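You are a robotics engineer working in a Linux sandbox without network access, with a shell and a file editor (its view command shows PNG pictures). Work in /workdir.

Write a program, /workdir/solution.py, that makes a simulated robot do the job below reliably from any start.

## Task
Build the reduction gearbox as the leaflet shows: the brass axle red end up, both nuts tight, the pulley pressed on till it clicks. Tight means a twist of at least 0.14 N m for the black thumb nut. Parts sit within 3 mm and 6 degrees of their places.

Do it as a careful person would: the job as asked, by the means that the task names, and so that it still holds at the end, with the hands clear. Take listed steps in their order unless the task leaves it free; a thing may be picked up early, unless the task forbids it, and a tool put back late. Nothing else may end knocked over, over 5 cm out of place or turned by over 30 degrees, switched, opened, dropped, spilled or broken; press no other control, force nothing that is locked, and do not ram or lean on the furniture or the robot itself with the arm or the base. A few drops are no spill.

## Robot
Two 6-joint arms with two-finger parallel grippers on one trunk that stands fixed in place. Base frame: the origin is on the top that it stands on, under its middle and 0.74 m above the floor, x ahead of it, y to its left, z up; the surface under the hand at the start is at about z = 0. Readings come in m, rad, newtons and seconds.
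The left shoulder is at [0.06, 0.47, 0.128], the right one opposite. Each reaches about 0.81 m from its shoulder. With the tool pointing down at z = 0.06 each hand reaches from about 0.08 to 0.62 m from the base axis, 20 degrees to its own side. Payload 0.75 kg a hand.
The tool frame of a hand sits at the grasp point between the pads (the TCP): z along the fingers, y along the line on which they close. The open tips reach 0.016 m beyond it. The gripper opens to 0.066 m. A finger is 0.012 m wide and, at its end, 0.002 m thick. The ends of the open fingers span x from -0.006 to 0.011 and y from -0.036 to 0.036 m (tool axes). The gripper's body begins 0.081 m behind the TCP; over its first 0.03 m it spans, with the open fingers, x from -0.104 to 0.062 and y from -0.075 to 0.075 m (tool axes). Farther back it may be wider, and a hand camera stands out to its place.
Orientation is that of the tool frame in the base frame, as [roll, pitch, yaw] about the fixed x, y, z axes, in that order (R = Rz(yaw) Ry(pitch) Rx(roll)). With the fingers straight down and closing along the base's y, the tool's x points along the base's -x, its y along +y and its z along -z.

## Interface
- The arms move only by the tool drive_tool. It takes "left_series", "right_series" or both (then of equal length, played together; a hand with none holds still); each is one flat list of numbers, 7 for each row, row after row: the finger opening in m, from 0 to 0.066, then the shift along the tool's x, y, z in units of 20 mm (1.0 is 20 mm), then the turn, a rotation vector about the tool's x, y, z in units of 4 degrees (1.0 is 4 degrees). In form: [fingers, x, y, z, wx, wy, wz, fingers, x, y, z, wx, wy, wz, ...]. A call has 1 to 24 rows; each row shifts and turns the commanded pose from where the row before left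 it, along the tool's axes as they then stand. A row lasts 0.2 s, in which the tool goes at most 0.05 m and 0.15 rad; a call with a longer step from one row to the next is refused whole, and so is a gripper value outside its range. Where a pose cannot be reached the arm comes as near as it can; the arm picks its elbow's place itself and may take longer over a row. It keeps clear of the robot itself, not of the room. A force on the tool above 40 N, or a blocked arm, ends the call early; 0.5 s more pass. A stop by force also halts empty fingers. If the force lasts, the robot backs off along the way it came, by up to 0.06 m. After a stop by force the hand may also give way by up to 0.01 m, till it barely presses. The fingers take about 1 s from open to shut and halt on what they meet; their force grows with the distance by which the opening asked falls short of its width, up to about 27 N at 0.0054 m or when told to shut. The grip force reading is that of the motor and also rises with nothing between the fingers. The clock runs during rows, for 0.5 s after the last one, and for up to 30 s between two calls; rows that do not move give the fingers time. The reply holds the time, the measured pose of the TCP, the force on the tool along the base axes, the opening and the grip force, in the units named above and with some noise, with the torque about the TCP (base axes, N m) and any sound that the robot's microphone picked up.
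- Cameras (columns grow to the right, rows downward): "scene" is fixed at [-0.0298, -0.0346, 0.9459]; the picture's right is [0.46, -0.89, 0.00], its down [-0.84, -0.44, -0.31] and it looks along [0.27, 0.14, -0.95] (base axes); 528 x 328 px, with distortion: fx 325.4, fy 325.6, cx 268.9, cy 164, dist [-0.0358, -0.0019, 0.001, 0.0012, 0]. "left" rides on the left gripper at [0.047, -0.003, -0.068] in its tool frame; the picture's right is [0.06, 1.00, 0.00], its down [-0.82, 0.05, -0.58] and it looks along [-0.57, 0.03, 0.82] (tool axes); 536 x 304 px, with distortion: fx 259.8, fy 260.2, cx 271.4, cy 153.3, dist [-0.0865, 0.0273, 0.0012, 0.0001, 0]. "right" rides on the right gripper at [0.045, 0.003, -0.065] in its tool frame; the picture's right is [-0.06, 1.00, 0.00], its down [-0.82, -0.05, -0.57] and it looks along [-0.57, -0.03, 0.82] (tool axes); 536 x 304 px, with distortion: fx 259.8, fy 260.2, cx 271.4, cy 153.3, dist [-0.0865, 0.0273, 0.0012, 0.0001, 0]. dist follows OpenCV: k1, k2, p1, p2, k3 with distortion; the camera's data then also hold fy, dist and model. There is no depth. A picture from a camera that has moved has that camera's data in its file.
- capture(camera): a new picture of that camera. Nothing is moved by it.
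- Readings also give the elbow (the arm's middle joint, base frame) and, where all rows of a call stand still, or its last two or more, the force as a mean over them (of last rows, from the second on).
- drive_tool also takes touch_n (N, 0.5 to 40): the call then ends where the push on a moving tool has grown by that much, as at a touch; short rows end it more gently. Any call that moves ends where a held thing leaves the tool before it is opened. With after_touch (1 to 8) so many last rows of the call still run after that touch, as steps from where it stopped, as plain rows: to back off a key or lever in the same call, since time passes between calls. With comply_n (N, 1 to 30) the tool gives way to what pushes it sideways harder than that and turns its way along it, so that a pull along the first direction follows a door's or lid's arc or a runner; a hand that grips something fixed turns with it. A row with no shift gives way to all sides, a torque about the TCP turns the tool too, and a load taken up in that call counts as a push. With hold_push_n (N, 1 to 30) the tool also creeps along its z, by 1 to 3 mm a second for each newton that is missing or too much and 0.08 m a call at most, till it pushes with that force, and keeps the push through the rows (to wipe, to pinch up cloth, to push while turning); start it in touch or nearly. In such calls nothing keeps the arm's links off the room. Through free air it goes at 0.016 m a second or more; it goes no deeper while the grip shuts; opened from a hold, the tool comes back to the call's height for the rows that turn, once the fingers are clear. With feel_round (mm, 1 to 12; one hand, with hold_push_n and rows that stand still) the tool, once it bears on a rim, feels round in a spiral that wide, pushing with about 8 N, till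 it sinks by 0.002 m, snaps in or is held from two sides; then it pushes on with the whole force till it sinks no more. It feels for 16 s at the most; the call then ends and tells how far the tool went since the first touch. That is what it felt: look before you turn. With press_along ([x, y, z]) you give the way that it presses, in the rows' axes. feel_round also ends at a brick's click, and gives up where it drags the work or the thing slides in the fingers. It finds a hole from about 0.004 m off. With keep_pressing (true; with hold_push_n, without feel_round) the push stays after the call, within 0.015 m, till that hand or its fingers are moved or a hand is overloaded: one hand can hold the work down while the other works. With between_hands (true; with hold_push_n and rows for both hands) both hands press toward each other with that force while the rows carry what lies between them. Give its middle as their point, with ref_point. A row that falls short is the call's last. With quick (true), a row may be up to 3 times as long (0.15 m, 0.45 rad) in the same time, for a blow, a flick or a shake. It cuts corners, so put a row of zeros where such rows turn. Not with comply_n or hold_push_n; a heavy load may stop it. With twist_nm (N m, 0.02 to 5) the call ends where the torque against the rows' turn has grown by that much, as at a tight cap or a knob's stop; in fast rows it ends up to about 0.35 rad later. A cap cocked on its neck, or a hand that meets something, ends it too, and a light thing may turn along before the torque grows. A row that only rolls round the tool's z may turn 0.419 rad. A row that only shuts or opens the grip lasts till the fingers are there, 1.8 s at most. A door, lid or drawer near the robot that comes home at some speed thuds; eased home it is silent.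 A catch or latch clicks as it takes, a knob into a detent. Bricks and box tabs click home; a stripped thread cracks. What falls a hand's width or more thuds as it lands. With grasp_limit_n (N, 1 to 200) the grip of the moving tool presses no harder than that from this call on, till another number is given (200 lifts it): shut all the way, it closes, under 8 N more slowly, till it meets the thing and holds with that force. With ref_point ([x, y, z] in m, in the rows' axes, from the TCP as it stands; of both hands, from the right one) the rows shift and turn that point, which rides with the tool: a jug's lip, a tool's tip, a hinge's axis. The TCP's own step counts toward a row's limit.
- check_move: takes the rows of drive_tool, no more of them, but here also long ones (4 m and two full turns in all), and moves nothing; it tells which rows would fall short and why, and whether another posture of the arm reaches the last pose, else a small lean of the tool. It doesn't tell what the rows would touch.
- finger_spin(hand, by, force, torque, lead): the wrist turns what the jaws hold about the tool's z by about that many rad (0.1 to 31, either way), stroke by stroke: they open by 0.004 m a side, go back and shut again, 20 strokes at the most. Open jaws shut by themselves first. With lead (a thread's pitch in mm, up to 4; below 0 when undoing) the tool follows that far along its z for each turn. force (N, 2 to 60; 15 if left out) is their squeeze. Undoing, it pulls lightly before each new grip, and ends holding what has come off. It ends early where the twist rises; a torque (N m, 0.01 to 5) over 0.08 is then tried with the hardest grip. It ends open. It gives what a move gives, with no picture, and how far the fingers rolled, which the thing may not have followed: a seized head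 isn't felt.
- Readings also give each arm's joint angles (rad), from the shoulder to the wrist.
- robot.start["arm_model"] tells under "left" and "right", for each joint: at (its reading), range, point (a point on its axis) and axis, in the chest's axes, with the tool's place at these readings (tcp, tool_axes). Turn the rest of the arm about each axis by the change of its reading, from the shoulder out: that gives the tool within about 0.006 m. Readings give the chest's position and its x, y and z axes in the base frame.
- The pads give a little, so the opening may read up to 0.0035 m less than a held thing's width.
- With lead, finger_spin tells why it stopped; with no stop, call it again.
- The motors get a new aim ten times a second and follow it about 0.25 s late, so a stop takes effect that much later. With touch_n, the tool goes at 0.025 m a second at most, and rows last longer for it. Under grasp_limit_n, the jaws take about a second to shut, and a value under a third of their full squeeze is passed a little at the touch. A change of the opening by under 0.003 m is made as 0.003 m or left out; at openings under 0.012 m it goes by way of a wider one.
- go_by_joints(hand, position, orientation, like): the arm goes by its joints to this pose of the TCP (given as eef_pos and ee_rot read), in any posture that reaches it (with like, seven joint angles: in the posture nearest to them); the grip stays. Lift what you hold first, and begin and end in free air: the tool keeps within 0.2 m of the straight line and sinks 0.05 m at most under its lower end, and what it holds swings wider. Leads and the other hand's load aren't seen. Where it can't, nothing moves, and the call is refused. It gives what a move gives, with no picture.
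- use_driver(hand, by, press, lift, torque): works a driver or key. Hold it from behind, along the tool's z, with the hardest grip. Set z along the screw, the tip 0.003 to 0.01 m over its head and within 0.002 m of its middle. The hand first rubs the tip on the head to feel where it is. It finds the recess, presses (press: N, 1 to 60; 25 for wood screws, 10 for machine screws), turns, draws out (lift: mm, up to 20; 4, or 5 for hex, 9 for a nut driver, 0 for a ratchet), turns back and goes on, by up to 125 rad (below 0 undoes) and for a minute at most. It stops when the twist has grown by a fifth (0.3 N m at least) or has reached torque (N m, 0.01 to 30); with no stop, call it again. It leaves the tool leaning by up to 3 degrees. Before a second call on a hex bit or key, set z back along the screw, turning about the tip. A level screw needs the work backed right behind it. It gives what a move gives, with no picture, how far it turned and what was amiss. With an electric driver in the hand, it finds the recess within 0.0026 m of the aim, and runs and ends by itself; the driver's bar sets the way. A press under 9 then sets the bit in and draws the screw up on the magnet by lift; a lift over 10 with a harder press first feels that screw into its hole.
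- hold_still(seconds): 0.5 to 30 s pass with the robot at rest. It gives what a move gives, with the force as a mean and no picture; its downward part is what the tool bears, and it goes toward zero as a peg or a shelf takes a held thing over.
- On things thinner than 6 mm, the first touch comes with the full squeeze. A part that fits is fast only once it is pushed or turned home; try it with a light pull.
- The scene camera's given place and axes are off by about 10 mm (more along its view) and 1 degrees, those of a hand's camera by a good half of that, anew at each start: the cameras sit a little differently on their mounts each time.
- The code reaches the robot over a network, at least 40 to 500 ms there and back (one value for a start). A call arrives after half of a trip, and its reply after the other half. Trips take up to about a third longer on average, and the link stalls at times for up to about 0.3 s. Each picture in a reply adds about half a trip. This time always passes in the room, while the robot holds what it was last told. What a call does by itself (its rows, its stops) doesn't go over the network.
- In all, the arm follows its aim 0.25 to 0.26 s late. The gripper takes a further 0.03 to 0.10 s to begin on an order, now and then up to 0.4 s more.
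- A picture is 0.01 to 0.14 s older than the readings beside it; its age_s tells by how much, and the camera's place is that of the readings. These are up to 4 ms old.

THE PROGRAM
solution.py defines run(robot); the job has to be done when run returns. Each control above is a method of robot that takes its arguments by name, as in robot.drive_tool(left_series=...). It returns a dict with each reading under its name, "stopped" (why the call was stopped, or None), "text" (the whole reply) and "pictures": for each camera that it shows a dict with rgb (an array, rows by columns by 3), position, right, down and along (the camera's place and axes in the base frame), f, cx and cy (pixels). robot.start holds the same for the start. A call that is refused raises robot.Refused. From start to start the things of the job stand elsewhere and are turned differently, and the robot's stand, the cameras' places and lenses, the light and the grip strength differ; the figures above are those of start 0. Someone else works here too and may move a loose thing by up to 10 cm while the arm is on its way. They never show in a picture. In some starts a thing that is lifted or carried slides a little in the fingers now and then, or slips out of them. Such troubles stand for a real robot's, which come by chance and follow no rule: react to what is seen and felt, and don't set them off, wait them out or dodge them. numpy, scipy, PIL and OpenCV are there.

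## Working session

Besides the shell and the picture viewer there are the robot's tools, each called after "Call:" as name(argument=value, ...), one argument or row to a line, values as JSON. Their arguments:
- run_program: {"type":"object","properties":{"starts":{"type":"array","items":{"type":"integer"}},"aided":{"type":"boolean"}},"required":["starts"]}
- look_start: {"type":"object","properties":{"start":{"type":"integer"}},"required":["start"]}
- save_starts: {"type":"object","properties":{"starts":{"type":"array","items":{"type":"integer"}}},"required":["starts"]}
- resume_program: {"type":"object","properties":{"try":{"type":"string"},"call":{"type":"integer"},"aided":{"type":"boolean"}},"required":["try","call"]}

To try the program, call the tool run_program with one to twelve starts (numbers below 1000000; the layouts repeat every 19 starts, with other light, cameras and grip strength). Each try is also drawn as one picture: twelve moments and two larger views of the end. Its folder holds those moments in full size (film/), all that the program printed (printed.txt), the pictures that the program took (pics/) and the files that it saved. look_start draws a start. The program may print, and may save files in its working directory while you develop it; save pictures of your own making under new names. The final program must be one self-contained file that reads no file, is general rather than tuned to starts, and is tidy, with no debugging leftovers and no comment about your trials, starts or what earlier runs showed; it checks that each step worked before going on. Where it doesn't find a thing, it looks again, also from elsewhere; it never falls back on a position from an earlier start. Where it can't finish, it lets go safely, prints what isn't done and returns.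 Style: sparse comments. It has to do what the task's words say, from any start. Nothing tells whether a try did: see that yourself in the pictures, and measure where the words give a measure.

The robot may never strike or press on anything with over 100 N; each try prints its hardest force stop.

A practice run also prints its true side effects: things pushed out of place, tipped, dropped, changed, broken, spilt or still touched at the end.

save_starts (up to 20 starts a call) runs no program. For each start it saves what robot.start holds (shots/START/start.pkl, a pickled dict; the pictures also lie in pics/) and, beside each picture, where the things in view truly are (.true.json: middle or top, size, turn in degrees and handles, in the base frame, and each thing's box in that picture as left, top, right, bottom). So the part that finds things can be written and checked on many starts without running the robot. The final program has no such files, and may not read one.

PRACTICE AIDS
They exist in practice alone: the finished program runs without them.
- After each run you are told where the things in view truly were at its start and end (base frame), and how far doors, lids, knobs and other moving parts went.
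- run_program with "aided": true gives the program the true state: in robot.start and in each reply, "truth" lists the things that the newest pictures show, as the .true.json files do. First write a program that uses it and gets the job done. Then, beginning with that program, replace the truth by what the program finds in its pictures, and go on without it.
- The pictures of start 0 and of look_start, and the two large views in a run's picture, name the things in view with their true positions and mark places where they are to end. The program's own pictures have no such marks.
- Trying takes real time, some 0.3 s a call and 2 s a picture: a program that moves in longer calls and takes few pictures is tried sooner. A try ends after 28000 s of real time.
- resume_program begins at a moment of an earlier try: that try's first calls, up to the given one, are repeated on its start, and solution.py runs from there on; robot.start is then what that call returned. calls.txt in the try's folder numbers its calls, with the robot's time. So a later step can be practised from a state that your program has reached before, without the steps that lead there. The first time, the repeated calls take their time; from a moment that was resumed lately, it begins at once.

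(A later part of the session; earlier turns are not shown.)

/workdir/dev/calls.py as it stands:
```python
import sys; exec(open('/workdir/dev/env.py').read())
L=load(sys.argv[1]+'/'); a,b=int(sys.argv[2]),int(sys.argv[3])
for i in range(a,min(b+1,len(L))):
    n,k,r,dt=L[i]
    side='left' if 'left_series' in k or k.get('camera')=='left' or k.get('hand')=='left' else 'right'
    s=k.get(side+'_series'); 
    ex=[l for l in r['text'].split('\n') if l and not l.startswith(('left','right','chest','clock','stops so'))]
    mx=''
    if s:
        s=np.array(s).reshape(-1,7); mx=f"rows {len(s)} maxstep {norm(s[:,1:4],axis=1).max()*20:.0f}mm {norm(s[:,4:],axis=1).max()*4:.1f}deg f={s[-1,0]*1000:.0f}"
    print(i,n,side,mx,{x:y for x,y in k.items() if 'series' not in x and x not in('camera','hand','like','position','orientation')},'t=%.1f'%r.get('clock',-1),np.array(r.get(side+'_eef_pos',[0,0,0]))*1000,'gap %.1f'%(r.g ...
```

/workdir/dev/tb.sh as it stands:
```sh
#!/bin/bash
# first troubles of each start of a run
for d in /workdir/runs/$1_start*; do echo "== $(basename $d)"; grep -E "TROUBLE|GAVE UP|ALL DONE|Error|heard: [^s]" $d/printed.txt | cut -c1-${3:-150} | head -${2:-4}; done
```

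Call:
run_program(
  starts=[0,2,4,9],
  aided=true,
)

```text
start 0: the program ran to its end; ended at 1723 s after 991 calls; force stops 0; side effects: none; picture: runs/028_start0/film.png
truly, at the start (base frame, m): gearbox bed middle [0.193, -0.076, 0.041], turned -177.0 degrees; pinion motor middle [0.263, 0.371, 0.018], turned -79.0 degrees; short collar middle [0.479, 0.175, 0.005], turned -52.0 degrees; white nylon gear middle [0.307, -0.212, 0.008], turned 140.0 degrees; yellow nylon gear middle [0.489, -0.007, 0.008], turned 86.0 degrees; green nylon gear middle [0.268, 0.138, 0.007], turned 87.0 degrees; bridge plate middle [0.415, 0.0, 0.015], turned -90.0 degrees; black thumb nut middle [0.488, -0.068, 0.006], turned 140.0 degrees; black thumb nut middle [0.263, 0.063, 0.006], turned -143.0 degrees; output pulley middle [0.235, -0.2, 0.007], turned 14.0 degrees; leaflet middle [0.634, 0.03, 0.133], turned -90.0 degrees; brass thumb nut middle [0.41, -0.334, 0.008], turned -90.0 degrees; long battery cell middle [0.227, -0.365, 0.012], turned -90.0 degrees; brass thumb nut middle [0.41, -0.39, 0.008], turned -90.0 degrees
truly, at the end (base frame, m): gearbox bed middle [0.193, -0.081, 0.041], turned -173.0 degrees; white nylon gear middle [0.218, -0.078, 0.042], turned 109.0 degrees; yellow nylon gear middle [0.186, -0.081, 0.051], turned -121.0 degrees; green nylon gear middle [0.151, -0.086, 0.059], turned 70.0 degrees; bridge plate middle [0.193, -0.081, 0.07], turned -173.0 degrees; black thumb nut middle [0.109, -0.092, 0.079], turned 41.0 degrees; black thumb nut middle [0.276, -0.07, 0.079], turned -69.0 degrees; output pulley middle [0.151, -0.086, 0.084], turned -8.0 degrees; yellow drive motor middle [0.245, -0.465, 0.011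], turned -90.0 degrees; drive wheel middle [0.365, -0.46, 0.03], turned 90.0 degrees; long battery cell middle [0.273, -0.365, 0.012], turned -90.0 degrees; tall spacer middle [0.345, -0.385, 0.014], turned -90.0 degrees; robot chassis middle [0.31, -0.61, 0.042], turned -90.0 degrees; long battery cell middle [0.227, -0.365, 0.012], turned -90.0 degrees; tall spacer middle [0.345, -0.335, 0.014], turned -90.0 degrees; brass thumb nut middle [0.41, -0.39, 0.008], turned -90.0 degrees
0
[970] held 32.50 0.78 0.81 moved [ 0.2  0.1 -0.1] up [-2.4  0.6] est [153.5 -86.6  95.8] true [152, -86] foot 95 tilt 2
[970] bed 0.75 0.51 [-0.3  0.1  0.1  0.   0.1  0. ] at [194.5 -82.3   1.6] true [193, -81] foot 0 tilt 0
[970] hover [0. 0.] [-0.9  0.6  6.2]
[971] hover [0. 0.] [-0.3 -1.8  7.2]
[972] hover [0. 0.] [-0.3 -1.   7.3]
[973] hover [0. 0.] [-0.3 -0.5  7.5]
[975]   bear 4 0 to 87 [ 0.1 -0.1 84.7] [-0.3 -0.7  0.4] 
[976]   bear 4 0 to 82.17 [-0.6 -0.  79. ] [ 0.2 -0.9  0.6] 
[977]   bear 8 0.00 to 77.97 [-0.3 -1.6 76. ] [ 0.5  0.  11.7] 
[978]   bear 12 0.00 to 77 [ 0.  -0.4 76.2] [-0.5 -1.2 11.7] 
[979]   bear 16 0.00 to 77 [-0.1 -0.5 76. ] [-0.8 -1.4 13.9] 
[980]   bear 20 0.00 to 77 [ 0.4 -0.7 75.3] [-0.7 -1.1 15.5] ['heard: snap']
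[986] bed 0.73 0.74 [-0.6  0.5  0.1  0.   0.1  0.2] at [195.1 -82.8   0.1] true [193, -81] foot 0 tilt 0
[986] inspect pulley 0.87 1.00 [-0.1 -0.2 -1.1] or 0.86 [-0.1 -0.  -0.9] true [151, -86] foot 77 tilt 0
[991] ALL DONE 1722.80 2301.00
............................................................................................................................................................................................................................................................................................................................................................................................................................................................................................................................................................................................................................................................................................................................................................................................................................................................................................................................................................................................................................................................................................................................................................................................................................................................................................................................................................................................................................................................................................................................................................

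start 2: the program ran to its end; ended at 311 s after 1108 calls; force stops 0; side effects: none; picture: runs/028_start2/film.png
truly, at the start (base frame, m): gearbox bed middle [0.281, -0.011, 0.041], turned -83.0 degrees; pinion motor middle [0.177, 0.426, 0.018], turned 47.0 degrees; long collar middle [0.32, 0.154, 0.009], turned 175.0 degrees; white nylon gear middle [0.293, -0.17, 0.008], turned 16.0 degrees; yellow nylon gear middle [0.166, 0.239, 0.008], turned 173.0 degrees; green nylon gear middle [0.159, 0.154, 0.007], turned 78.0 degrees; bridge plate middle [0.415, 0.0, 0.015], turned -90.0 degrees; black thumb nut middle [0.071, -0.141, 0.006], turned 34.0 degrees; black thumb nut middle [0.285, -0.229, 0.006], turned 77.0 degrees; output pulley middle [0.191, -0.163, 0.007], turned 0.0 degrees; drive wheel middle [0.365, -0.46, 0.03], turned 90.0 degrees; brass thumb nut middle [0.41, -0.39, 0.008], turned -90.0 degrees; tall spacer middle [0.345, -0.385, 0.014], turned -90.0 degrees; robot chassis middle [0.31, -0.61, 0.042], turned -90.0 degrees; brass thumb nut middle [0.41, -0.334, 0.008], turned -90.0 degrees; tall spacer middle [0.345, -0.335, 0.014], turned -90.0 degrees
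truly, at the end (base frame, m): gearbox bed middle [0.281, -0.011, 0.041], turned -83.0 degrees; pinion motor middle [0.177, 0.426, 0.018], turned 47.0 degrees; short steel axle middle [0.23, 0.323, 0.031], turned -90.0 degrees; short steel axle middle [0.23, 0.285, 0.031], turned -90.0 degrees; long collar middle [0.32, 0.154, 0.009], turned 175.0 degrees; white nylon gear middle [0.293, -0.17, 0.008], turned 16.0 degrees; yellow nylon gear middle [0.166, 0.239, 0.008], turned 173.0 degrees; green nylon gear middle [0.159, 0.154, 0.007], turned 78.0 degrees; bridge plate middle [0.415, 0.0, 0.015], turned -90.0 degrees; black thumb nut middle [0.071, -0.141, 0.006], turned 34.0 degrees; black thumb nut middle [0.285, -0.229, 0.006], turned 77.0 degrees; output pulley middle [0.191, -0.163, 0.007], turned 0.0 degrees; yellow drive motor middle [0.245, -0.465, 0.011], turned -90.0 degrees; drive wheel middle [0.365, -0.46, 0.03], turned 90.0 degrees; long battery cell middle [0.273, -0.365, 0.012], turned -90.0 degrees; tall spacer middle [0.345, -0.385, 0.014], turned -90.0 degrees
 motor is out of reach
[214] TROUBLE the motor is out of reach 
motor: the motor is out of reach
[288] TROUBLE the motor is out of reach 
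motor: the motor is out of reach
[362] TROUBLE the motor is out of reach 
motor: the motor is out of reach
[436] TROUBLE the motor is out of reach 
motor: the motor is out of reach
[510] TROUBLE the motor is out of reach 
motor: the motor is out of reach
[584] TROUBLE the motor is out of reach 
motor: the motor is out of reach
[658] TROUBLE the motor is out of reach 
motor: the motor is out of reach
[732] TROUBLE the motor is out of reach 
motor: the motor is out of reach
[806] TROUBLE the motor is out of reach 
motor: the motor is out of reach
[880] TROUBLE the motor is out of reach 
motor: the motor is out of reach
[954] TROUBLE the motor is out of reach 
motor: the motor is out of reach
[1028] TROUBLE the motor is out of reach 
motor: the motor is out of reach
[1102] TROUBLE the motor is out of reach 
[1102] GAVE UP the motor could not be fitted
............................................................................................................................................................................................................................................................................................................................................................................................................................................................................................................................................................................................................................................................................................................................................................................................................................................................................................................................................................................................................................................................................................................................................................................................................................................................................................................................................................................................................................................................................................................................................................

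start 4: the program ran to its end; ended at 1400 s after 888 calls; force stops 0; side effects: none; picture: runs/028_start4/film.png
truly, at the start (base frame, m): gearbox bed middle [0.275, -0.046, 0.041], turned -96.0 degrees; pinion motor middle [0.101, 0.159, 0.018], turned 140.0 degrees; white nylon gear middle [0.138, 0.053, 0.008], turned 68.0 degrees; yellow nylon gear middle [0.292, 0.112, 0.008], turned 75.0 degrees; green nylon gear middle [0.407, 0.093, 0.007], turned -84.0 degrees; bridge plate middle [0.365, -0.05, 0.015], turned -90.0 degrees; black thumb nut middle [0.232, -0.34, 0.006], turned 106.0 degrees; black thumb nut middle [0.084, -0.279, 0.006], turned 177.0 degrees; output pulley middle [0.335, -0.193, 0.007], turned 59.0 degrees; leaflet middle [0.584, -0.02, 0.133], turned -90.0 degrees; tall spacer middle [0.295, -0.385, 0.014], turned -90.0 degrees; brass thumb nut middle [0.36, -0.384, 0.008], turned -90.0 degrees; long battery cell middle [0.223, -0.415, 0.012], turned -90.0 degrees; long battery cell middle [0.177, -0.415, 0.012], turned -90.0 degrees; drive wheel middle [0.315, -0.51, 0.03], turned 90.0 degrees
truly, at the end (base frame, m): gearbox bed middle [0.26, -0.055, 0.041], turned -98.0 degrees; pinion motor middle [0.267, 0.0, 0.024], turned 136.0 degrees; short steel axle middle [0.259, -0.062, 0.049], turned -9.0 degrees; short steel axle middle [0.263, -0.03, 0.049], turned -27.0 degrees; long output axle middle [0.254, -0.096, 0.055], turned -50.0 degrees; white nylon gear middle [0.263, -0.03, 0.042], turned 53.0 degrees; yellow nylon gear middle [0.259, -0.062, 0.051], turned 50.0 degrees; green nylon gear middle [0.254, -0.096, 0.059], turned -97.0 degrees; bridge plate middle [0.26, -0.054, 0.07], turned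 -98.0 degrees; black thumb nut middle [0.271, 0.029, 0.079], turned -78.0 degrees; black thumb nut middle [0.248, -0.138, 0.079], turned -55.0 degrees; output pulley middle [0.254, -0.096, 0.084], turned 125.0 degrees; drive wheel middle [0.315, -0.51, 0.03], turned 90.0 degrees; tall spacer middle [0.295, -0.435, 0.014], turned -90.0 degrees; long battery cell middle [0.223, -0.415, 0.012], turned -90.0 degrees; yellow drive motor middle [0.195, -0.515, 0.011], turned -90.0 degrees
869] held 32.90 0.84 0.85 moved [ 0. -0. -0.] up [-1.7 -1. ] est [258.1 -96.1  94.9] true [255, -97] foot 95 tilt 2
[869] bed 0.80 0.48 [ 0.1  0.2 -0.2  0.  -0.   0. ] at [262.6 -53.8   0.6] true [260, -55] foot 0 tilt 0
[869] hover [0. 0.] [-0.2  0.2  6.6]
[870]   bear 4 0 to 87 [-1.2  0.3 84.9] [-0.1 -0.4  0.3] 
[871]   bear 4 0 to 82.35 [-0.3 -0.1 81.7] [-0.1  0.1  0.2] 
[872]   bear 4 0 to 79.24 [-0.2 -0.2 76.7] [0.3 1.3 6.5] 
[873]   bear 8 0.00 to 77 [ 0.4 -0.7 76.7] [-1.3 -0.6  6.8] 
[874]   bear 12 0.00 to 77 [ 0.2 -0.7 76.5] [-1.6 -2.  10. ] 
[875]   bear 16 0.00 to 77 [-0.3 -0.5 76.4] [-1.2 -0.9 12.9] 
[876]   bear 20 0.00 to 77 [ 0.1 -0.5 76.1] [-0.5 -1.2 16.4] 
[877]   bear 24 0.00 to 77 [-0.7 -0.3 74.8] [-0.3 -0.4 17.9] ['heard: snap']
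[883] bed 0.81 0.73 [-1.2 -0.2  0.9  0.   0.1 -0. ] at [262.5 -52.6   0.9] true [260, -55] foot 0 tilt 0
[883] inspect pulley 0.91 1.00 [-0.2  0.3 -1. ] or 0.92 [-0.1  0.1 -0.8] true [254, -96] foot 77 tilt 0
[888] ALL DONE 1400.10 1937.52
............................................................................................................................................................................................................................................................................................................................................................................................................................................................................................................................................................................................................................................................................................................................................................................................................................................................................................................................................................................................................................................................................................................................................................................................................................................................................................................................................................................................................................................................................................................................................................

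start 9: the program ran to its end; ended at 1579 s after 946 calls; force stops 0; side effects: none; picture: runs/028_start9/film.png
truly, at the start (base frame, m): gearbox bed middle [0.199, 0.077, 0.041], turned -69.0 degrees; pinion motor middle [0.491, 0.154, 0.018], turned 142.0 degrees; short collar middle [0.405, 0.202, 0.005], turned 6.0 degrees; white nylon gear middle [0.281, -0.212, 0.008], turned 17.0 degrees; yellow nylon gear middle [0.051, 0.131, 0.008], turned 26.0 degrees; green nylon gear middle [0.401, 0.27, 0.007], turned 61.0 degrees; bridge plate middle [0.415, 0.05, 0.015], turned -90.0 degrees; black thumb nut middle [0.366, 0.142, 0.006], turned 106.0 degrees; black thumb nut middle [0.349, -0.067, 0.006], turned -59.0 degrees; output pulley middle [0.342, 0.087, 0.007], turned -123.0 degrees; drive wheel middle [0.365, -0.41, 0.03], turned 90.0 degrees; robot chassis middle [0.31, -0.56, 0.042], turned -90.0 degrees; brass thumb nut middle [0.41, -0.34, 0.008], turned -90.0 degrees; tall spacer middle [0.345, -0.335, 0.014], turned -90.0 degrees; yellow drive motor middle [0.245, -0.415, 0.011], turned -90.0 degrees; brass thumb nut middle [0.41, -0.284, 0.008], turned -90.0 degrees
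truly, at the end (base frame, m): gearbox bed middle [0.21, 0.098, 0.041], turned -60.0 degrees; pinion motor middle [0.182, 0.146, 0.024], turned 23.0 degrees; short steel axle middle [0.213, 0.091, 0.049], turned 0.0 degrees; short steel axle middle [0.197, 0.12, 0.049], turned -118.0 degrees; white nylon gear middle [0.197, 0.119, 0.042], turned -92.0 degrees; yellow nylon gear middle [0.213, 0.091, 0.051], turned -19.0 degrees; green nylon gear middle [0.231, 0.061, 0.059], turned 15.0 degrees; bridge plate middle [0.21, 0.097, 0.07], turned -60.0 degrees; black thumb nut middle [0.168, 0.171, 0.079], turned -118.0 degrees; black thumb nut middle [0.251, 0.025, 0.079], turned 124.0 degrees; output pulley middle [0.231, 0.061, 0.084], turned -131.0 degrees; robot chassis middle [0.31, -0.56, 0.042], turned -90.0 degrees; yellow drive motor middle [0.245, -0.415, 0.011], turned -90.0 degrees; drive wheel middle [0.365, -0.41, 0.03], turned 90.0 degrees; tall spacer middle [0.345, -0.335, 0.014], turned -90.0 degrees; long battery cell middle [0.273, -0.315, 0.012], turned -90.0 degrees
1] up [-0.  -1.1] est [229.6  62.   96.1] true [231, 62] foot 96 tilt 1
[923] bed 0.69 0.27 [-0.7  0.2  0.3  0.1  0.3 -0.2] at [207.   98.7   1.3] true [210, 98] foot 0 tilt 0
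[923] hover [0. 0.] [-0.5  0.7  7.4]
[924] hover [0. 0.] [0.6 0.6 7.5]
[925] hover [0. 0.] [-0.3  0.8  8.3]
[926] hover [0. 0.] [0.3 0.8 8.6]
[928]   bear 4 0 to 87 [ 1.3 -0.1 82.5] [-0.9  1.7 -0.3] 
[929]   bear 4 0 to 80.01 [ 1.7 -0.1 76.8] [ 0.3 -0.8  7.8] 
[930]   bear 8 0.00 to 77 [ 0.8  0.3 76.7] [-0.4  1.4  7.6] 
[931]   bear 12 0.00 to 77 [ 1.3  0.2 76.6] [-0.3  1.9 10.8] 
[932]   bear 16 0.00 to 77 [ 1.3  0.  76.6] [ 0.2  1.1 13.7] 
[933]   bear 20 0.00 to 77 [ 1.1  0.1 76.4] [ 0.1  0.7 16.3] 
[934]   bear 24 0.00 to 77 [ 0.8 -0.1 75.6] [ 0.9 -0.1 17.8] ['heard: snap']
[940] bed 0.78 0.73 [ 0.8 -0.4  0.8  0.   0.1 -0.2] at [207.   97.9   0.8] true [210, 98] foot 0 tilt 0
[940] inspect pulley 0.91 1.00 [ 0.6 -0.3 -1. ] or 0.91 [ 0.6 -0.2 -0.8] true [231, 61] foot 77 tilt 1
[946] ALL DONE 1579.20 2099.67
............................................................................................................................................................................................................................................................................................................................................................................................................................................................................................................................................................................................................................................................................................................................................................................................................................................................................................................................................................................................................................................................................................................................................................................................................................................................................................................................................................................................................................................................................................................................................................
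```

```bash
cd /workdir; dev/tb.sh 028 8 150 | grep -v "motor is out"; ls runs/028_start9 | grep -v -E "^v0|^ck_"; for s in 0 4 9; do echo "== $s"; grep -E "^\[[0-9]+\] bed " runs/028_start$s/printed.txt | awk '{k=$(NF-5) $(NF-4); if (k!=p) printf "%s%s ", $1, k; p=k}'; echo; grep "=== plan" runs/028_start$s/printed.txt | sed -E 's/Step\(.*\) //' | cut -c1-90 | awk '{printf "%s %s %s %s %s; ", $1,$4,$5,$6,$7}'; echo; done; awk "/=== plan Step\(kind='thumb nut'/{f=1} f" runs/028_start9/printed.txt | cut -c1-190 | sed -n 8,75p
```

```text
== 028_start0
[148] TROUBLE the part slipped out of the fingers ['heard: thud', 'stopped in row 6 (left hand): the held thing left the tool; the commanded pose is n
[174] TROUBLE the steel axle is not where it was 
[486] TROUBLE the green gear is not where it was 
[691] TROUBLE the nut is not seen on its stud 
[704] TROUBLE the nut is not seen on its stud 
[866] TROUBLE the nut is not seen on its stud 
[991] ALL DONE 1722.80 2301.00
== 028_start2
== 028_start4
[188] TROUBLE the bed is not seen where it was 
[352] TROUBLE the bed is not seen where it was 
[397] TROUBLE the bed is not seen where it was 
[443] TROUBLE the bed is not seen where it was 
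[615] TROUBLE the nut is not seen on its stud 
[629] TROUBLE the nut is not seen on its stud 
[759] TROUBLE the nut is not seen on its stud 
[772] TROUBLE the nut is not seen on its stud 
== 028_start9
[434] TROUBLE the part slipped out of the fingers ['stopped in row 6 (left hand): the held thing left the tool; the commanded pose is now the measured
[510] TROUBLE the bed is not seen where it was 
[753] TROUBLE the nut is not seen on its stud 
[772] TROUBLE the nut is not seen on its stud 
[843] TROUBLE the part slipped out of the fingers ['stopped in row 15 (left hand): the held thing left the tool; the commanded pose is now the measure
[946] ALL DONE 1579.20 2099.67
calls.txt
film
film.png
log.pkl
pics
printed.txt
solution.py
views.pkl
== 0
[95][193,-76] [698][193,-82] [873][193,-81] 
[75] motor 4.04 left lean; [132] steel axle 0.76 left; [165] lying steel axle 7.65; [203] lying steel axle 2.65; [243] steel axle 0.86 left; [283] brass axle 0.49 left; [317] long collar 1.52 right; [359] short collar 3.26 left; [398] white gear 0.13 right; [439] yellow gear 6.45 right; [481] green gear 1.56 left; [504] green gear 1.46 left; [542] bridge plate 3.54 right; [591] thumb nut 0.10 left; [613] thumb nut 1.12 right; [738] thumb nut 3.74 right; [950] pulley 0.07 right lean; 
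== 4
[95][275,-46] [623][270,-48] [681][269,-48] [766][263,-51] [819][260,-54] [848][260,-55] 
[74] motor 2.67 left lean; [133] steel axle 0.17 left; [170] steel axle 1.03 left; [214] brass axle 1.53 left; [250] long collar 3.88 left; [287] short collar 0.41 right; [328] white gear 0.55 left; [378] yellow gear 1.35 left; [425] green gear 2.63 left; [469] bridge plate 1.13 right; [513] thumb nut 3.50 right; [682] thumb nut 1.11 right; [848] pulley 0.01 right lean; 
== 9
[119][199,77] [760][198,76] [779][213,90] [850][210,98] 
[73] motor 5.67 left lean; [98] motor 2.67 left lean; [158] steel axle 0.01 left; [196] steel axle 0.16 left; [233] brass axle 0.00 left; [285] long collar 3.43 left; [324] short collar 0.31 left; [363] white gear 2.84 right; [418] yellow gear 0.14 left; [452] yellow gear 0.08 left; [492] green gear 0.00 left; [535] bridge plate 1.40 left; [580] thumb nut 0.11 left; [674] thumb nut 0.22 right; [903] pulley 0.00 left lean; 
[591] sees thumb nut 0.67 1.00 [-0.4  0.1  0.6 -0.1 -0.1 -0. ] in tool [-0.4 -0.  20.4] true [366, 142] foot 0 tilt 0
[592] shut 20.60 29.00 [-0.4  0.3  0.7]
[594] held 20.60 0.86 0.80 moved [ 0.9 -0.1  0.2] up [ 0.3 -0.1] est [363.9 141.9  34.8] true [367, 141] foot 34 tilt 0
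[594] === deliver 0.10 78 [-1.3  0.   2.   0.   1.1 -0.1]
[594] span [np.float64(-2.9)] [np.float64(2.9000000000000052)]
[598] held 20.60 0.84 0.78 moved [ 0.2  0.  -0.2] up [0. 0.] est [168.  155.2 117.9] true [171, 156] foot 117 tilt 1
[598] bed 0.73 0.23 [0.3 0.8 0.2 0.6 0.5 0.4] at [197.2  76.5   0.2] true [199, 77] foot 0 tilt 0
[600] held 20.60 0.82 0.78 moved [ 0.1 -0.  -0.2] up [-0.2  0.1] est [165.7 151.6  97.2] true [168, 153] foot 97 tilt 0
[600] bed 0.76 0.19 [-0.2  0.1 -0.5 -0.1  0.3  0.1] at [197.3  76.8  -0.3] true [199, 77] foot 0 tilt 0
[602] held 20.60 0.83 0.78 moved [ 0.1 -0.  -0.2] up [-0.2  0.1] est [165.6 152.7  87.6] true [168, 154] foot 87 tilt 1
[602] bed 0.79 0.17 [ 0.  -0.2 -0.1 -0.1  0.  -0. ] at [197.1  76.7  -0.4] true [199, 77] foot 0 tilt 0
[602] hover [0. 0.] [-0.8 -1.   5.9]
[603] hover [0. 0.] [ 1.  -0.1  5.7]
[604] hover [0. 0.] [-0.5 -0.9  5.9]
[605] hover [0. 0.] [-0.3 -0.9  6. ]
[607]   bear 4 0 to 80 [-0.3 -0.2 79.2] [-0.7  0.9  1.6] 
[608]   bear 4 0 to 76.68 [-0.4 -0.3 79.2] [-2.   4.1 11. ] 
[609]   bear 4 0.80 to 76.68 [-0.2 -0.2 78.8] [-2.   4.6 10.8] 
[610] turned [-2.9  0.  77.9] [-1.9  6.8  6.5]
[611] pull [-2.5  0.1 77.9] [ 0.4 -2.3 -3. ]
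[612] pull [-2.6  0.1 77.9] [ 0.6 -2.6 -8. ]
[616] nut 2.50 0.77 [-0.2  0.6 20.3] [0.5 1.5 0.6] true [169, 155] foot 79 tilt 0
[618] stroke 5.78 False 0 21.20 [-0.4 -1.3  0.5] [-0.05, 0.01, 0.01] 
[621] nut 8.28 0.82 [-0.7  0.8 21.8] [-0.1 -0.1 -0.1] true [169, 155] foot 78 tilt 0
[623] stroke 5.78 False 0 21.40 [ 0.6 -2.   0.4] [-0.03, -0.04, 0.04] 
[626] nut 14.07 0.77 [-0.9  0.2 23.1] [-0.2  0.4 -0.1] true [169, 155] foot 77 tilt 0
[628] settled 1 [ 0.3 -0.7 -0. ] [ 0.6 -0.7  0.4]
[630] stroke 5.79 False 0 21.20 [-0.3 -1.1  0.2] [0.05, -0.04, 0.01] 
[633] nut 19.85 0.80 [-0.2  0.2 21.4] [-0.  -0.3  0.5] true [169, 155] foot 76 tilt 0
[635] stroke 5.79 False 0 21.20 [ 0.5 -1.3 -0.2] [0.05, -0.04, 0.03] 
[638] nut 25.64 0.81 [-0.2  1.  22.3] [0.2 0.1 0.3] true [169, 155] foot 75 tilt 0
[640] stroke 5.79 False 0 21.20 [ 1.  -2.2  0.1] [0.01, 0.0, 0.04] 
[643] nut 31.43 0.75 [ 0.1 -0.  23.2] [-0.2 -0.2  0.3] true [169, 155] foot 74 tilt 0
[644] settled 0 [-0.7  0.2 -0.6] [-0.1 -0.3 -0.4]
[646] stroke 5.78 False 0 21.20 [-0.6 -1.   0.1] [-0.09, 0.0, 0.05] 
[649] nut 37.21 0.75 [ 0.3  0.  21.3] [-0.   0.2  0.4] true [169, 155] foot 73 tilt 0
[651] stroke 1.16 True 0 21.40 [ 0.8 -1.2 -0.4] [0.01, -0.03, -0.07] ['stopped in row 4 (left hand): the torque grew by the amount asked; the commanded pose is now the measured one']
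[654] nut 38.37 0.78 [ 1.5  1.7 21.4] [0.  0.1 0.5] true [169, 155] foot 73 tilt 0
[658] settled 3 [ 0.5 -1.3  1.9] [0.6 0.2 0.5]
[660] stroke 0.20 True 1 20.60 [1.2 0.  0.2] [0.05, -0.11, -0.01] ['stopped in row 9 (left hand): the torque grew by the amount asked; the commanded pose is now the measured one']
[663] nut 38.67 0.80 [-1.1  0.1 23.2] [ 0.1 -0.2  0.4] true [169, 155] foot 73 tilt 0
[665] settled 1 [-0.1 -0.3  0.8] [-0.6 -0.2 -0.4]
[667] stroke 0.17 True 2 20.60 [0.  0.2 0.6] [-0.01, -0.09, -0.17] ['stopped in row 8 (left hand): the torque grew by the amount asked; the commanded pose is now the measured one']
[674] bed 0.76 0.75 [-0.2 -0.5  1.3 -0.3  0.1 -0.4] at [196.6  76.7   1.3] true [199, 77] foot 0 tilt 0
[674] inspect thumb nut 0.90 1.00 [-0.  -0.2 -0.4] or 0.90 [-0.   0.  -0.3] true [169, 155] foot 73 tilt 0
[674] === plan Step(kind='thumb nut', x=84.0, seat=73, low=78, mouth=81) thumb nut 0.22 right lean 0.00 [ 1.   0.6  1.4 -0.   1.2  0.1]
[678] sees thumb nut 0.89 1.00 [-0.2 -0.  -0.1  0.  -0.  -0.2] in tool [ -1.7  -1.1 130.1] true [349, -67] foot 0 tilt 0
[680] settled 0 [-0.7  1.  -3.4] [ 1.3  0.2 -0.8]
[681] sees thumb nut 0.86 1.00 [-0.5  0.2  1.   0.1 -0.1  0.1] in tool [ 0.9 -0.9 35.2] true [349, -67] foot 0 tilt 0
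[682] settled 0 [-1.3 -0.5 -0.9] [-1.7 -1.8 -1. ]
[683] sees thumb nut 0.87 1.00 [ 0.3  0.2  1.2  0.  -0.1  0. ] in tool [-1.1 -0.6 23.3] true [349, -67] foot 0 tilt 0
[684] settled 0 [ 0.1  0.2 -1.3] [ 0.9  0.6 -0.2]
[685] sees thumb nut 0.86 1.00 [ 0.1 -0.3  1.   0.1 -0.1  0. ] in tool [ 1.1 -0.2 18.2] true [349, -67] foot 0 tilt 0
[686] shut 20.60 29.30 [0.6 1.  0. ]
[688] held 20.60 0.84 0.82 moved [ 0.6 -0.   0. ] up [-0.2 -0. ] est [347.8 -64.6  36.8] true [350, -66] foot 36 tilt 0
[688] === deliver 0.68 78 [ 1.2  0.5  1.2 -0.   1.4 -0. ]
[688] span [np.float64(-2.9)] [np.float64(2.9000000000000052)]
[693] held 20.60 0.89 0.82 moved [ 0.2  0.  -0.2] up [-0.4  0.2] est [228.4  -0.3 117.4] true [230, -1] foot 116 tilt 1
[693] bed 0.71 0.53 [-0.  -0.7  0.8 -0.3  0.1  0.2] at [196.   76.5   0.8] true [199, 77] foot 0 tilt 0
[695] held 20.60 0.86 0.82 moved [ 0.1 -0.  -0.1] up [-0.5  0.2] est [227.5  -0.   98.3] true [229, -1] foot 97 tilt 0
[695] bed 0.70 0.47 [-0.2  0.1 -0.1 -0.   0.1 -0. ] at [196.   76.7   0.7] true [199, 77] foot 0 tilt 0
[697] held 20.60 0.86 0.82 moved [ 0.   0.  -0.1] up [-0.4  0.2] est [227.2  -2.2  87.5] true [229, -3] foot 86 tilt 1
[697] bed 0.69 0.42 [ 0.1  0.4 -0.1  0.  -0.  -0. ] at [196.4  76.8   0.6] true [199, 77] foot 0 tilt 0
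[697] hover [0. 0.] [ 1.1 -0.6  6.2]
[698] hover [0. 0.] [ 0.9 -0.2  6.3]
[699] hover [0. 0.] [-0.9 -0.2  6.7]
[700] hover [0. 0.] [0.2 0.5 6.6]
[702]   bear 4 0 to 80 [-0.2  0.1 80.5] [0.5 0.2 4.8] 
```

```bash
cd /workdir && awk "/^\[702\]/{f=1} f" runs/028_start9/printed.txt | cut -c1-170 | sed -n 1,85p; python dev/calls.py 028_start9 648 667 | cut -c1-230
```

```text
[702]   bear 4 0 to 80 [-0.2  0.1 80.5] [0.5 0.2 4.8] 
[703]   bear 4 0 to 78.01 [-0.2  0.2 80.5] [-0.1  0.1  8.6] 
[704]   bear 4 0.80 to 78.01 [-0.2  0.2 80.4] [-0.6 -2.1  8.8] 
[705] turned [ 0.6 -1.1 79.4] [-1.7 -4.3  7.4]
[706] pull [ 0.5 -1.  79.4] [ 1.3  4.  -6. ]
[707] pull [ 0.5 -1.1 79.4] [ 1.5  4.8 -8.1]
[711] nut 2.50 0.78 [-0.9  0.8 18.1] [-0.9  0.1 -0.4] true [229, -2] foot 79 tilt 0
[713] settled 1 [-0.  -0.1 -1.3] [0.6 1.9 0.8]
[715] stroke 5.78 False 0 21.20 [2.2 3.7 0.6] [0.01, -0.02, 0.06] 
[718] nut 8.28 0.79 [-0.  -0.3 21. ] [-0.3  0.1 -0.3] true [229, -2] foot 78 tilt 0
[720] stroke 5.79 False 0 21.20 [ 1.2  1.8 -0.1] [0.01, -0.02, 0.06] 
[723] nut 14.07 0.81 [ 0.7  0.7 22. ] [ 0.2  0.1 -0.5] true [229, -2] foot 77 tilt 0
[725] stroke 5.79 False 0 21.60 [ 0.1  1.8 -0.9] [0.0, -0.04, 0.05] 
[728] nut 19.85 0.83 [ 0.2  0.  22.4] [-0.   0.2 -0.2] true [229, -2] foot 76 tilt 0
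[730] stroke 5.79 False 0 21.20 [-0.4  2.6 -0.5] [-0.05, -0.09, 0.07] 
[733] nut 25.64 0.78 [ 0.8  0.  23.2] [-0.2 -0.4 -0.2] true [229, -2] foot 75 tilt 0
[734] settled 0 [ 0.5 -0.1  0.8] [ 0.   0.4 -0.9]
[736] stroke 5.79 False 0 21.20 [1.7 0.5 0.1] [0.05, -0.06, 0.04] 
[739] nut 31.43 0.74 [-0.7 -0.1 21.9] [ 0.1  0.3 -0.4] true [228, -2] foot 74 tilt 0
[741] stroke 5.79 False 0 21.60 [-1.3 -3.6  0. ] [0.06, -0.06, 0.05] 
[744] nut 37.22 0.78 [-0.8 -0.2 23. ] [-0.4 -0.4 -0.4] true [228, -2] foot 73 tilt 0
[748] settled 3 [ 0.1  1.4 -0.6] [-0.4  0.1 -0.9]
[750] stroke 1.61 False 0 14.40 [ 1.2 -1.1  1.3] [-0.07, 0.03, -0.02] ['stopped in row 6 (right hand): the torque grew by the amount asked; the commanded pose is now the 
[753] nut 38.84 0.37 [-11.2 -12.4  23.6] [-3.3 -0.2 -0.5] true [221, -5] foot 75 tilt 5
thumb nut: the nut is not seen on its stud
[753] TROUBLE the nut is not seen on its stud 
[760] bed 0.78 0.82 [ 0.9  0.2 -0.   0.3  0.  -0.4] at [196.8  76.   -0. ] true [198, 76] foot 0 tilt 0
[760] inspect thumb nut 0.89 1.00 [-0.2  0.   0.2] or 0.89 [-0.3 -0.1  0.4] true [228, -3] foot 73 tilt 0
[760] span [np.float64(-2.9)] [np.float64(2.9000000000000052)]
[766] nut 38.84 0.82 [-1.3 -2.2 47.4] [-1.6 -0.8  0.3] true [228, -3] foot 73 tilt 0
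[767] settled 0 [ 0.4  0.1 -0.7] [ 0.  -1.1 -0.7]
[769] stroke 5.08 False 0 12.40 [-1.   0.8 -0.5] [0.05, 0.01, -0.01] ['stopped in row 14 (right hand): the torque grew by the amount asked; the commanded pose is now the 
[772] nut 43.91 0.00 [-15.7 -33.7  23.2] [0. 0. 0.] true [254, 16] foot 73 tilt 0
thumb nut: the nut is not seen on its stud
[772] TROUBLE the nut is not seen on its stud 
[779] bed 0.29 0.81 [-0.9 -0.2  0.4  0.   0.1 -0.7] at [196.3  76.8   0.4] true [213, 90] foot 0 tilt 0
[781] bed 0.31 0.94 [-0.5  1.   0.3  0.2 -0.1 -0.2] at [197.6  76.8   0.3] true [213, 90] foot 0 tilt 0
[783] bed 0.27 0.65 [-0.1  1.3  0.4  0.   0.1 -0.8] at [198.1  76.6   0.4] true [213, 90] foot 0 tilt 0
[785] search bed [] true [213, 90] foot 0 tilt 0
[787] search bed [] true [213, 90] foot 0 tilt 0
[789] search bed [] true [213, 90] foot 0 tilt 0
[791] search bed [] true [213, 90] foot 0 tilt 0
[793] search bed [] true [213, 90] foot 0 tilt 0
[796] search bed [] true [213, 90] foot 0 tilt 0
[798] search bed [] true [213, 90] foot 0 tilt 0
[800] search bed [] true [213, 90] foot 0 tilt 0
[802] search bed [] true [213, 90] foot 0 tilt 0
[804] search bed [] true [213, 90] foot 0 tilt 0
[806] search bed [] true [213, 90] foot 0 tilt 0
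[808] search bed [] true [213, 90] foot 0 tilt 0
[810] search bed [] true [213, 90] foot 0 tilt 0
[812] search bed [] true [213, 90] foot 0 tilt 0
[814] search bed [] true [213, 90] foot 0 tilt 0
[816] search bed [] true [213, 90] foot 0 tilt 0
[819] search bed [] true [213, 90] foot 0 tilt 0
[821] search bed [] true [213, 90] foot 0 tilt 0
[823] search bed [(np.float64(0.66), 'bed', array([210.,  90.,   0.]), -1.05), (np.float64(0.45), 'bed', array([211.,  90.,   0.]), 2.1)] true [213, 90] foot 0 tilt 0
[825] search bed [(np.float64(0.56), 'bed', array([210.,  89.,   0.]), -1.05)] true [213, 90] foot 0 tilt 0
[827] search bed [(np.float64(0.59), 'bed', array([211.,  90.,   0.]), -1.05)] true [213, 90] foot 0 tilt 0
[829] search bed [(np.float64(0.6), 'bed', array([211.,  90.,   0.]), -1.05)] true [213, 90] foot 0 tilt 0
[831] bed 0.59 1.00 [ 0.7  0.1  0.9  0.1  0.  -0.2] at [211.5  89.1   0.9] true [213, 90] foot 0 tilt 0
[833] bed 0.75 0.51 [-0.6 -0.5  0.3 -0.   0.1  0.2] at [210.7  89.3   0.3] true [213, 90] foot 0 tilt 0
[833] inspect thumb nut 0.91 1.00 [-0.1 -0.2 -0. ] or 0.91 [-0.2 -0.   0.2] true [254, 16] foot 73 tilt 0
[833] span [np.float64(-2.9)] [np.float64(2.9000000000000052)]
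[839] nut 43.91 0.84 [-3.1  1.6 46.3] [-0.4  1.1 -0.3] true [254, 16] foot 73 tilt 0
[841] settled 1 [ 0.3 -0.3 -1.5] [ 1.2 -1.8  1. ]
thumb nut: the part slipped out of the fingers
[843] TROUBLE the part slipped out of the fingers ['stopped in row 15 (left hand): the held thing left the tool; the commanded pose is now the measured one']
[850] bed 0.45 0.75 [-1.5  0.7  0.8  0.  -0.1  0.4] at [210.6  90.9   0.8] true [210, 98] foot 0 tilt 0
[850] inspect thumb nut 0.22 1.00 [ 0.6 -0.1  0.8] or 0.24 [ 0.1 -0.2  2.4] true [251, 25] foot 73 tilt 0
[852] bed 0.37 0.54 [-1.2  0.   0.3  0.  -0.   0. ] at [210.1  92.    0.3] true [210, 98] foot 0 tilt 0
[854] bed 0.61 0.93 [-7.2  0.4  1.  -0.   0.2 -0.2] at [207.3  97.4   1. ] true [210, 98] foot 0 tilt 0
[856] bed 0.77 0.55 [-0.1  0.9  0.3  0.3  0.2  0.3] at [208.1  98.    0.3] true [210, 98] foot 0 tilt 0
[856] inspect thumb nut 0.89 1.00 [-0.2  0.2 -0. ] or 0.89 [-0.3  0.1  0.2] true [251, 25] foot 73 tilt 0
[856] span [np.float64(-2.9)] [np.float64(2.9000000000000052)]
[862] nut 43.91 0.84 [-0.5  0.8 47.4] [ 0.2  0.7 -0.3] true [251, 25] foot 73 tilt 0
[864] settled 1 [ 0.6  0.6 -1.5] [ 0.6 -1.3  0. ]
[866] stroke 5.79 True 0 21.60 [-1.2  1.2 -0.5] [-0.05, 0.02, 0.13] 
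[869] nut 49.70 0.80 [-1.1  1.1 22.3] [-0.3 -0.  -0.1] true [251, 25] foot 73 tilt 0
[871] stroke 0.08 True 1 20.60 [ 0.3 -1.3  1. ] [0.11, -0.05, -0.01] ['stopped in row 5 (left hand): the torque grew by the amount asked; the commanded pose is now the me
[874] nut 50.00 0.81 [-1.1  0.2 22.2] [ 0.  0. -0.] true [251, 25] foot 73 tilt 0
[878] settled 3 [ 0.7 -2.5  4.7] [-1.2  0.8 -1.4]
[880] stroke 0.42 False 1 18.00 [-0.9 -3.4  0.2] [-0.07, -0.01, 0.0] 
[883] nut 50.42 0.81 [-5.1  0.8 26.6] [-0.1  0.1  0.2] true [251, 25] foot 73 tilt 0
[885] settled 1 [-0.2 -0.2  0.1] [ 0.   1.5 -0.3]
648 drive_tool left rows 15 maxstep 0mm 22.2deg f=32 {} t=1044.0 [167.6 148.5  92.1] gap 32.2 gf 0.1 [0.0, 0.1, 0.0] None []
649 capture left  {} t=-1.0 [0 0 0] gap 0.0 gf None None None 
650 drive_tool left rows 1 maxstep 0mm 0.0deg f=0 {'grasp_limit_n': 9} t=1046.2 [167.7 148.1  92.1] gap 21.4 gf 8.2 [-0.4, 0.4, 1.6] None []
651 drive_tool left rows 15 maxstep 0mm 22.2deg f=0 {'twist_nm': 0.08} t=1048.2 [169.5 148.9  92.1] gap 21.4 gf 8.2 [0.8, -1.2, -0.4] stopped in row 4 (left hand): the torque grew by the amount asked; the commanded pose is now the
652 drive_tool left rows 1 maxstep 0mm 0.0deg f=32 {} t=1049.3 [169.4 148.9  92.1] gap 32.2 gf 0.1 [-0.3, -0.7, -0.8] None []
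653 drive_tool left rows 3 maxstep 0mm 22.2deg f=32 {} t=1050.5 [169.5 149.6  92.3] gap 32.2 gf 0.0 [-0.7, 0.7, -0.4] None []
654 capture left  {} t=-1.0 [0 0 0] gap 0.0 gf None None None 
655 drive_tool left rows 3 maxstep 7mm 1.1deg f=32 {} t=1052.1 [169.3 147.9  93.8] gap 32.2 gf 0.0 [1.0, -0.4, -0.7] None []
656 drive_tool left rows 3 maxstep 4mm 1.1deg f=32 {} t=1053.4 [168.7 148.   94.7] gap 32.2 gf 0.1 [-0.5, 0.8, -1.4] None []
657 drive_tool left rows 3 maxstep 5mm 0.9deg f=32 {} t=1054.7 [168.6 147.7  94.4] gap 32.2 gf 0.1 [0.7, 0.1, -0.7] None []
658 drive_tool left rows 3 maxstep 5mm 1.1deg f=32 {} t=1055.9 [168.9 146.8  93.7] gap 32.2 gf 0.1 [0.6, 0.2, 0.5] None []
659 drive_tool left rows 1 maxstep 0mm 0.0deg f=0 {'grasp_limit_n': 200} t=1057.0 [167.7 146.3  93.9] gap 20.6 gf 29.4 [0.9, -1.3, 1.0] None []
660 drive_tool left rows 17 maxstep 0mm 1.4deg f=0 {'twist_nm': np.float64(0.23)} t=1061.6 [167.4 146.4  93.9] gap 20.6 gf 28.6 [1.2, 0.0, 0.2] stopped in row 9 (left hand): the torque grew by the amount asked; the commanded pose 
661 drive_tool left rows 1 maxstep 0mm 0.0deg f=32 {} t=1062.7 [167.4 146.4  93.9] gap 31.6 gf 0.0 [-0.5, 0.2, -0.5] None []
662 drive_tool left rows 1 maxstep 0mm 10.9deg f=32 {} t=1063.6 [167.6 147.   93.8] gap 31.6 gf 0.1 [0.0, -0.4, -0.1] None []
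663 capture left  {} t=-1.0 [0 0 0] gap 0.0 gf None None None 
664 drive_tool left rows 3 maxstep 4mm 0.8deg f=32 {} t=1065.1 [170.  145.2  93.9] gap 31.6 gf 0.0 [0.5, -2.4, -1.1] None []
665 drive_tool left rows 3 maxstep 6mm 1.7deg f=32 {} t=1066.4 [168.5 147.6  92.4] gap 31.6 gf 0.1 [-0.6, -0.2, -0.4] None []
666 drive_tool left rows 1 maxstep 0mm 0.0deg f=0 {'grasp_limit_n': 200} t=1067.5 [167.8 147.5  92.4] gap 20.8 gf 28.8 [-0.2, -0.7, 0.6] None []
667 drive_tool left rows 17 maxstep 0mm 1.4deg f=0 {'twist_nm': np.float64(0.23)} t=1071.3 [167.6 147.2  92.5] gap 20.6 gf 29.2 [0.0, 0.2, 0.6] stopped in row 8 (left hand): the torque grew by the amount asked; the commanded pose 
```

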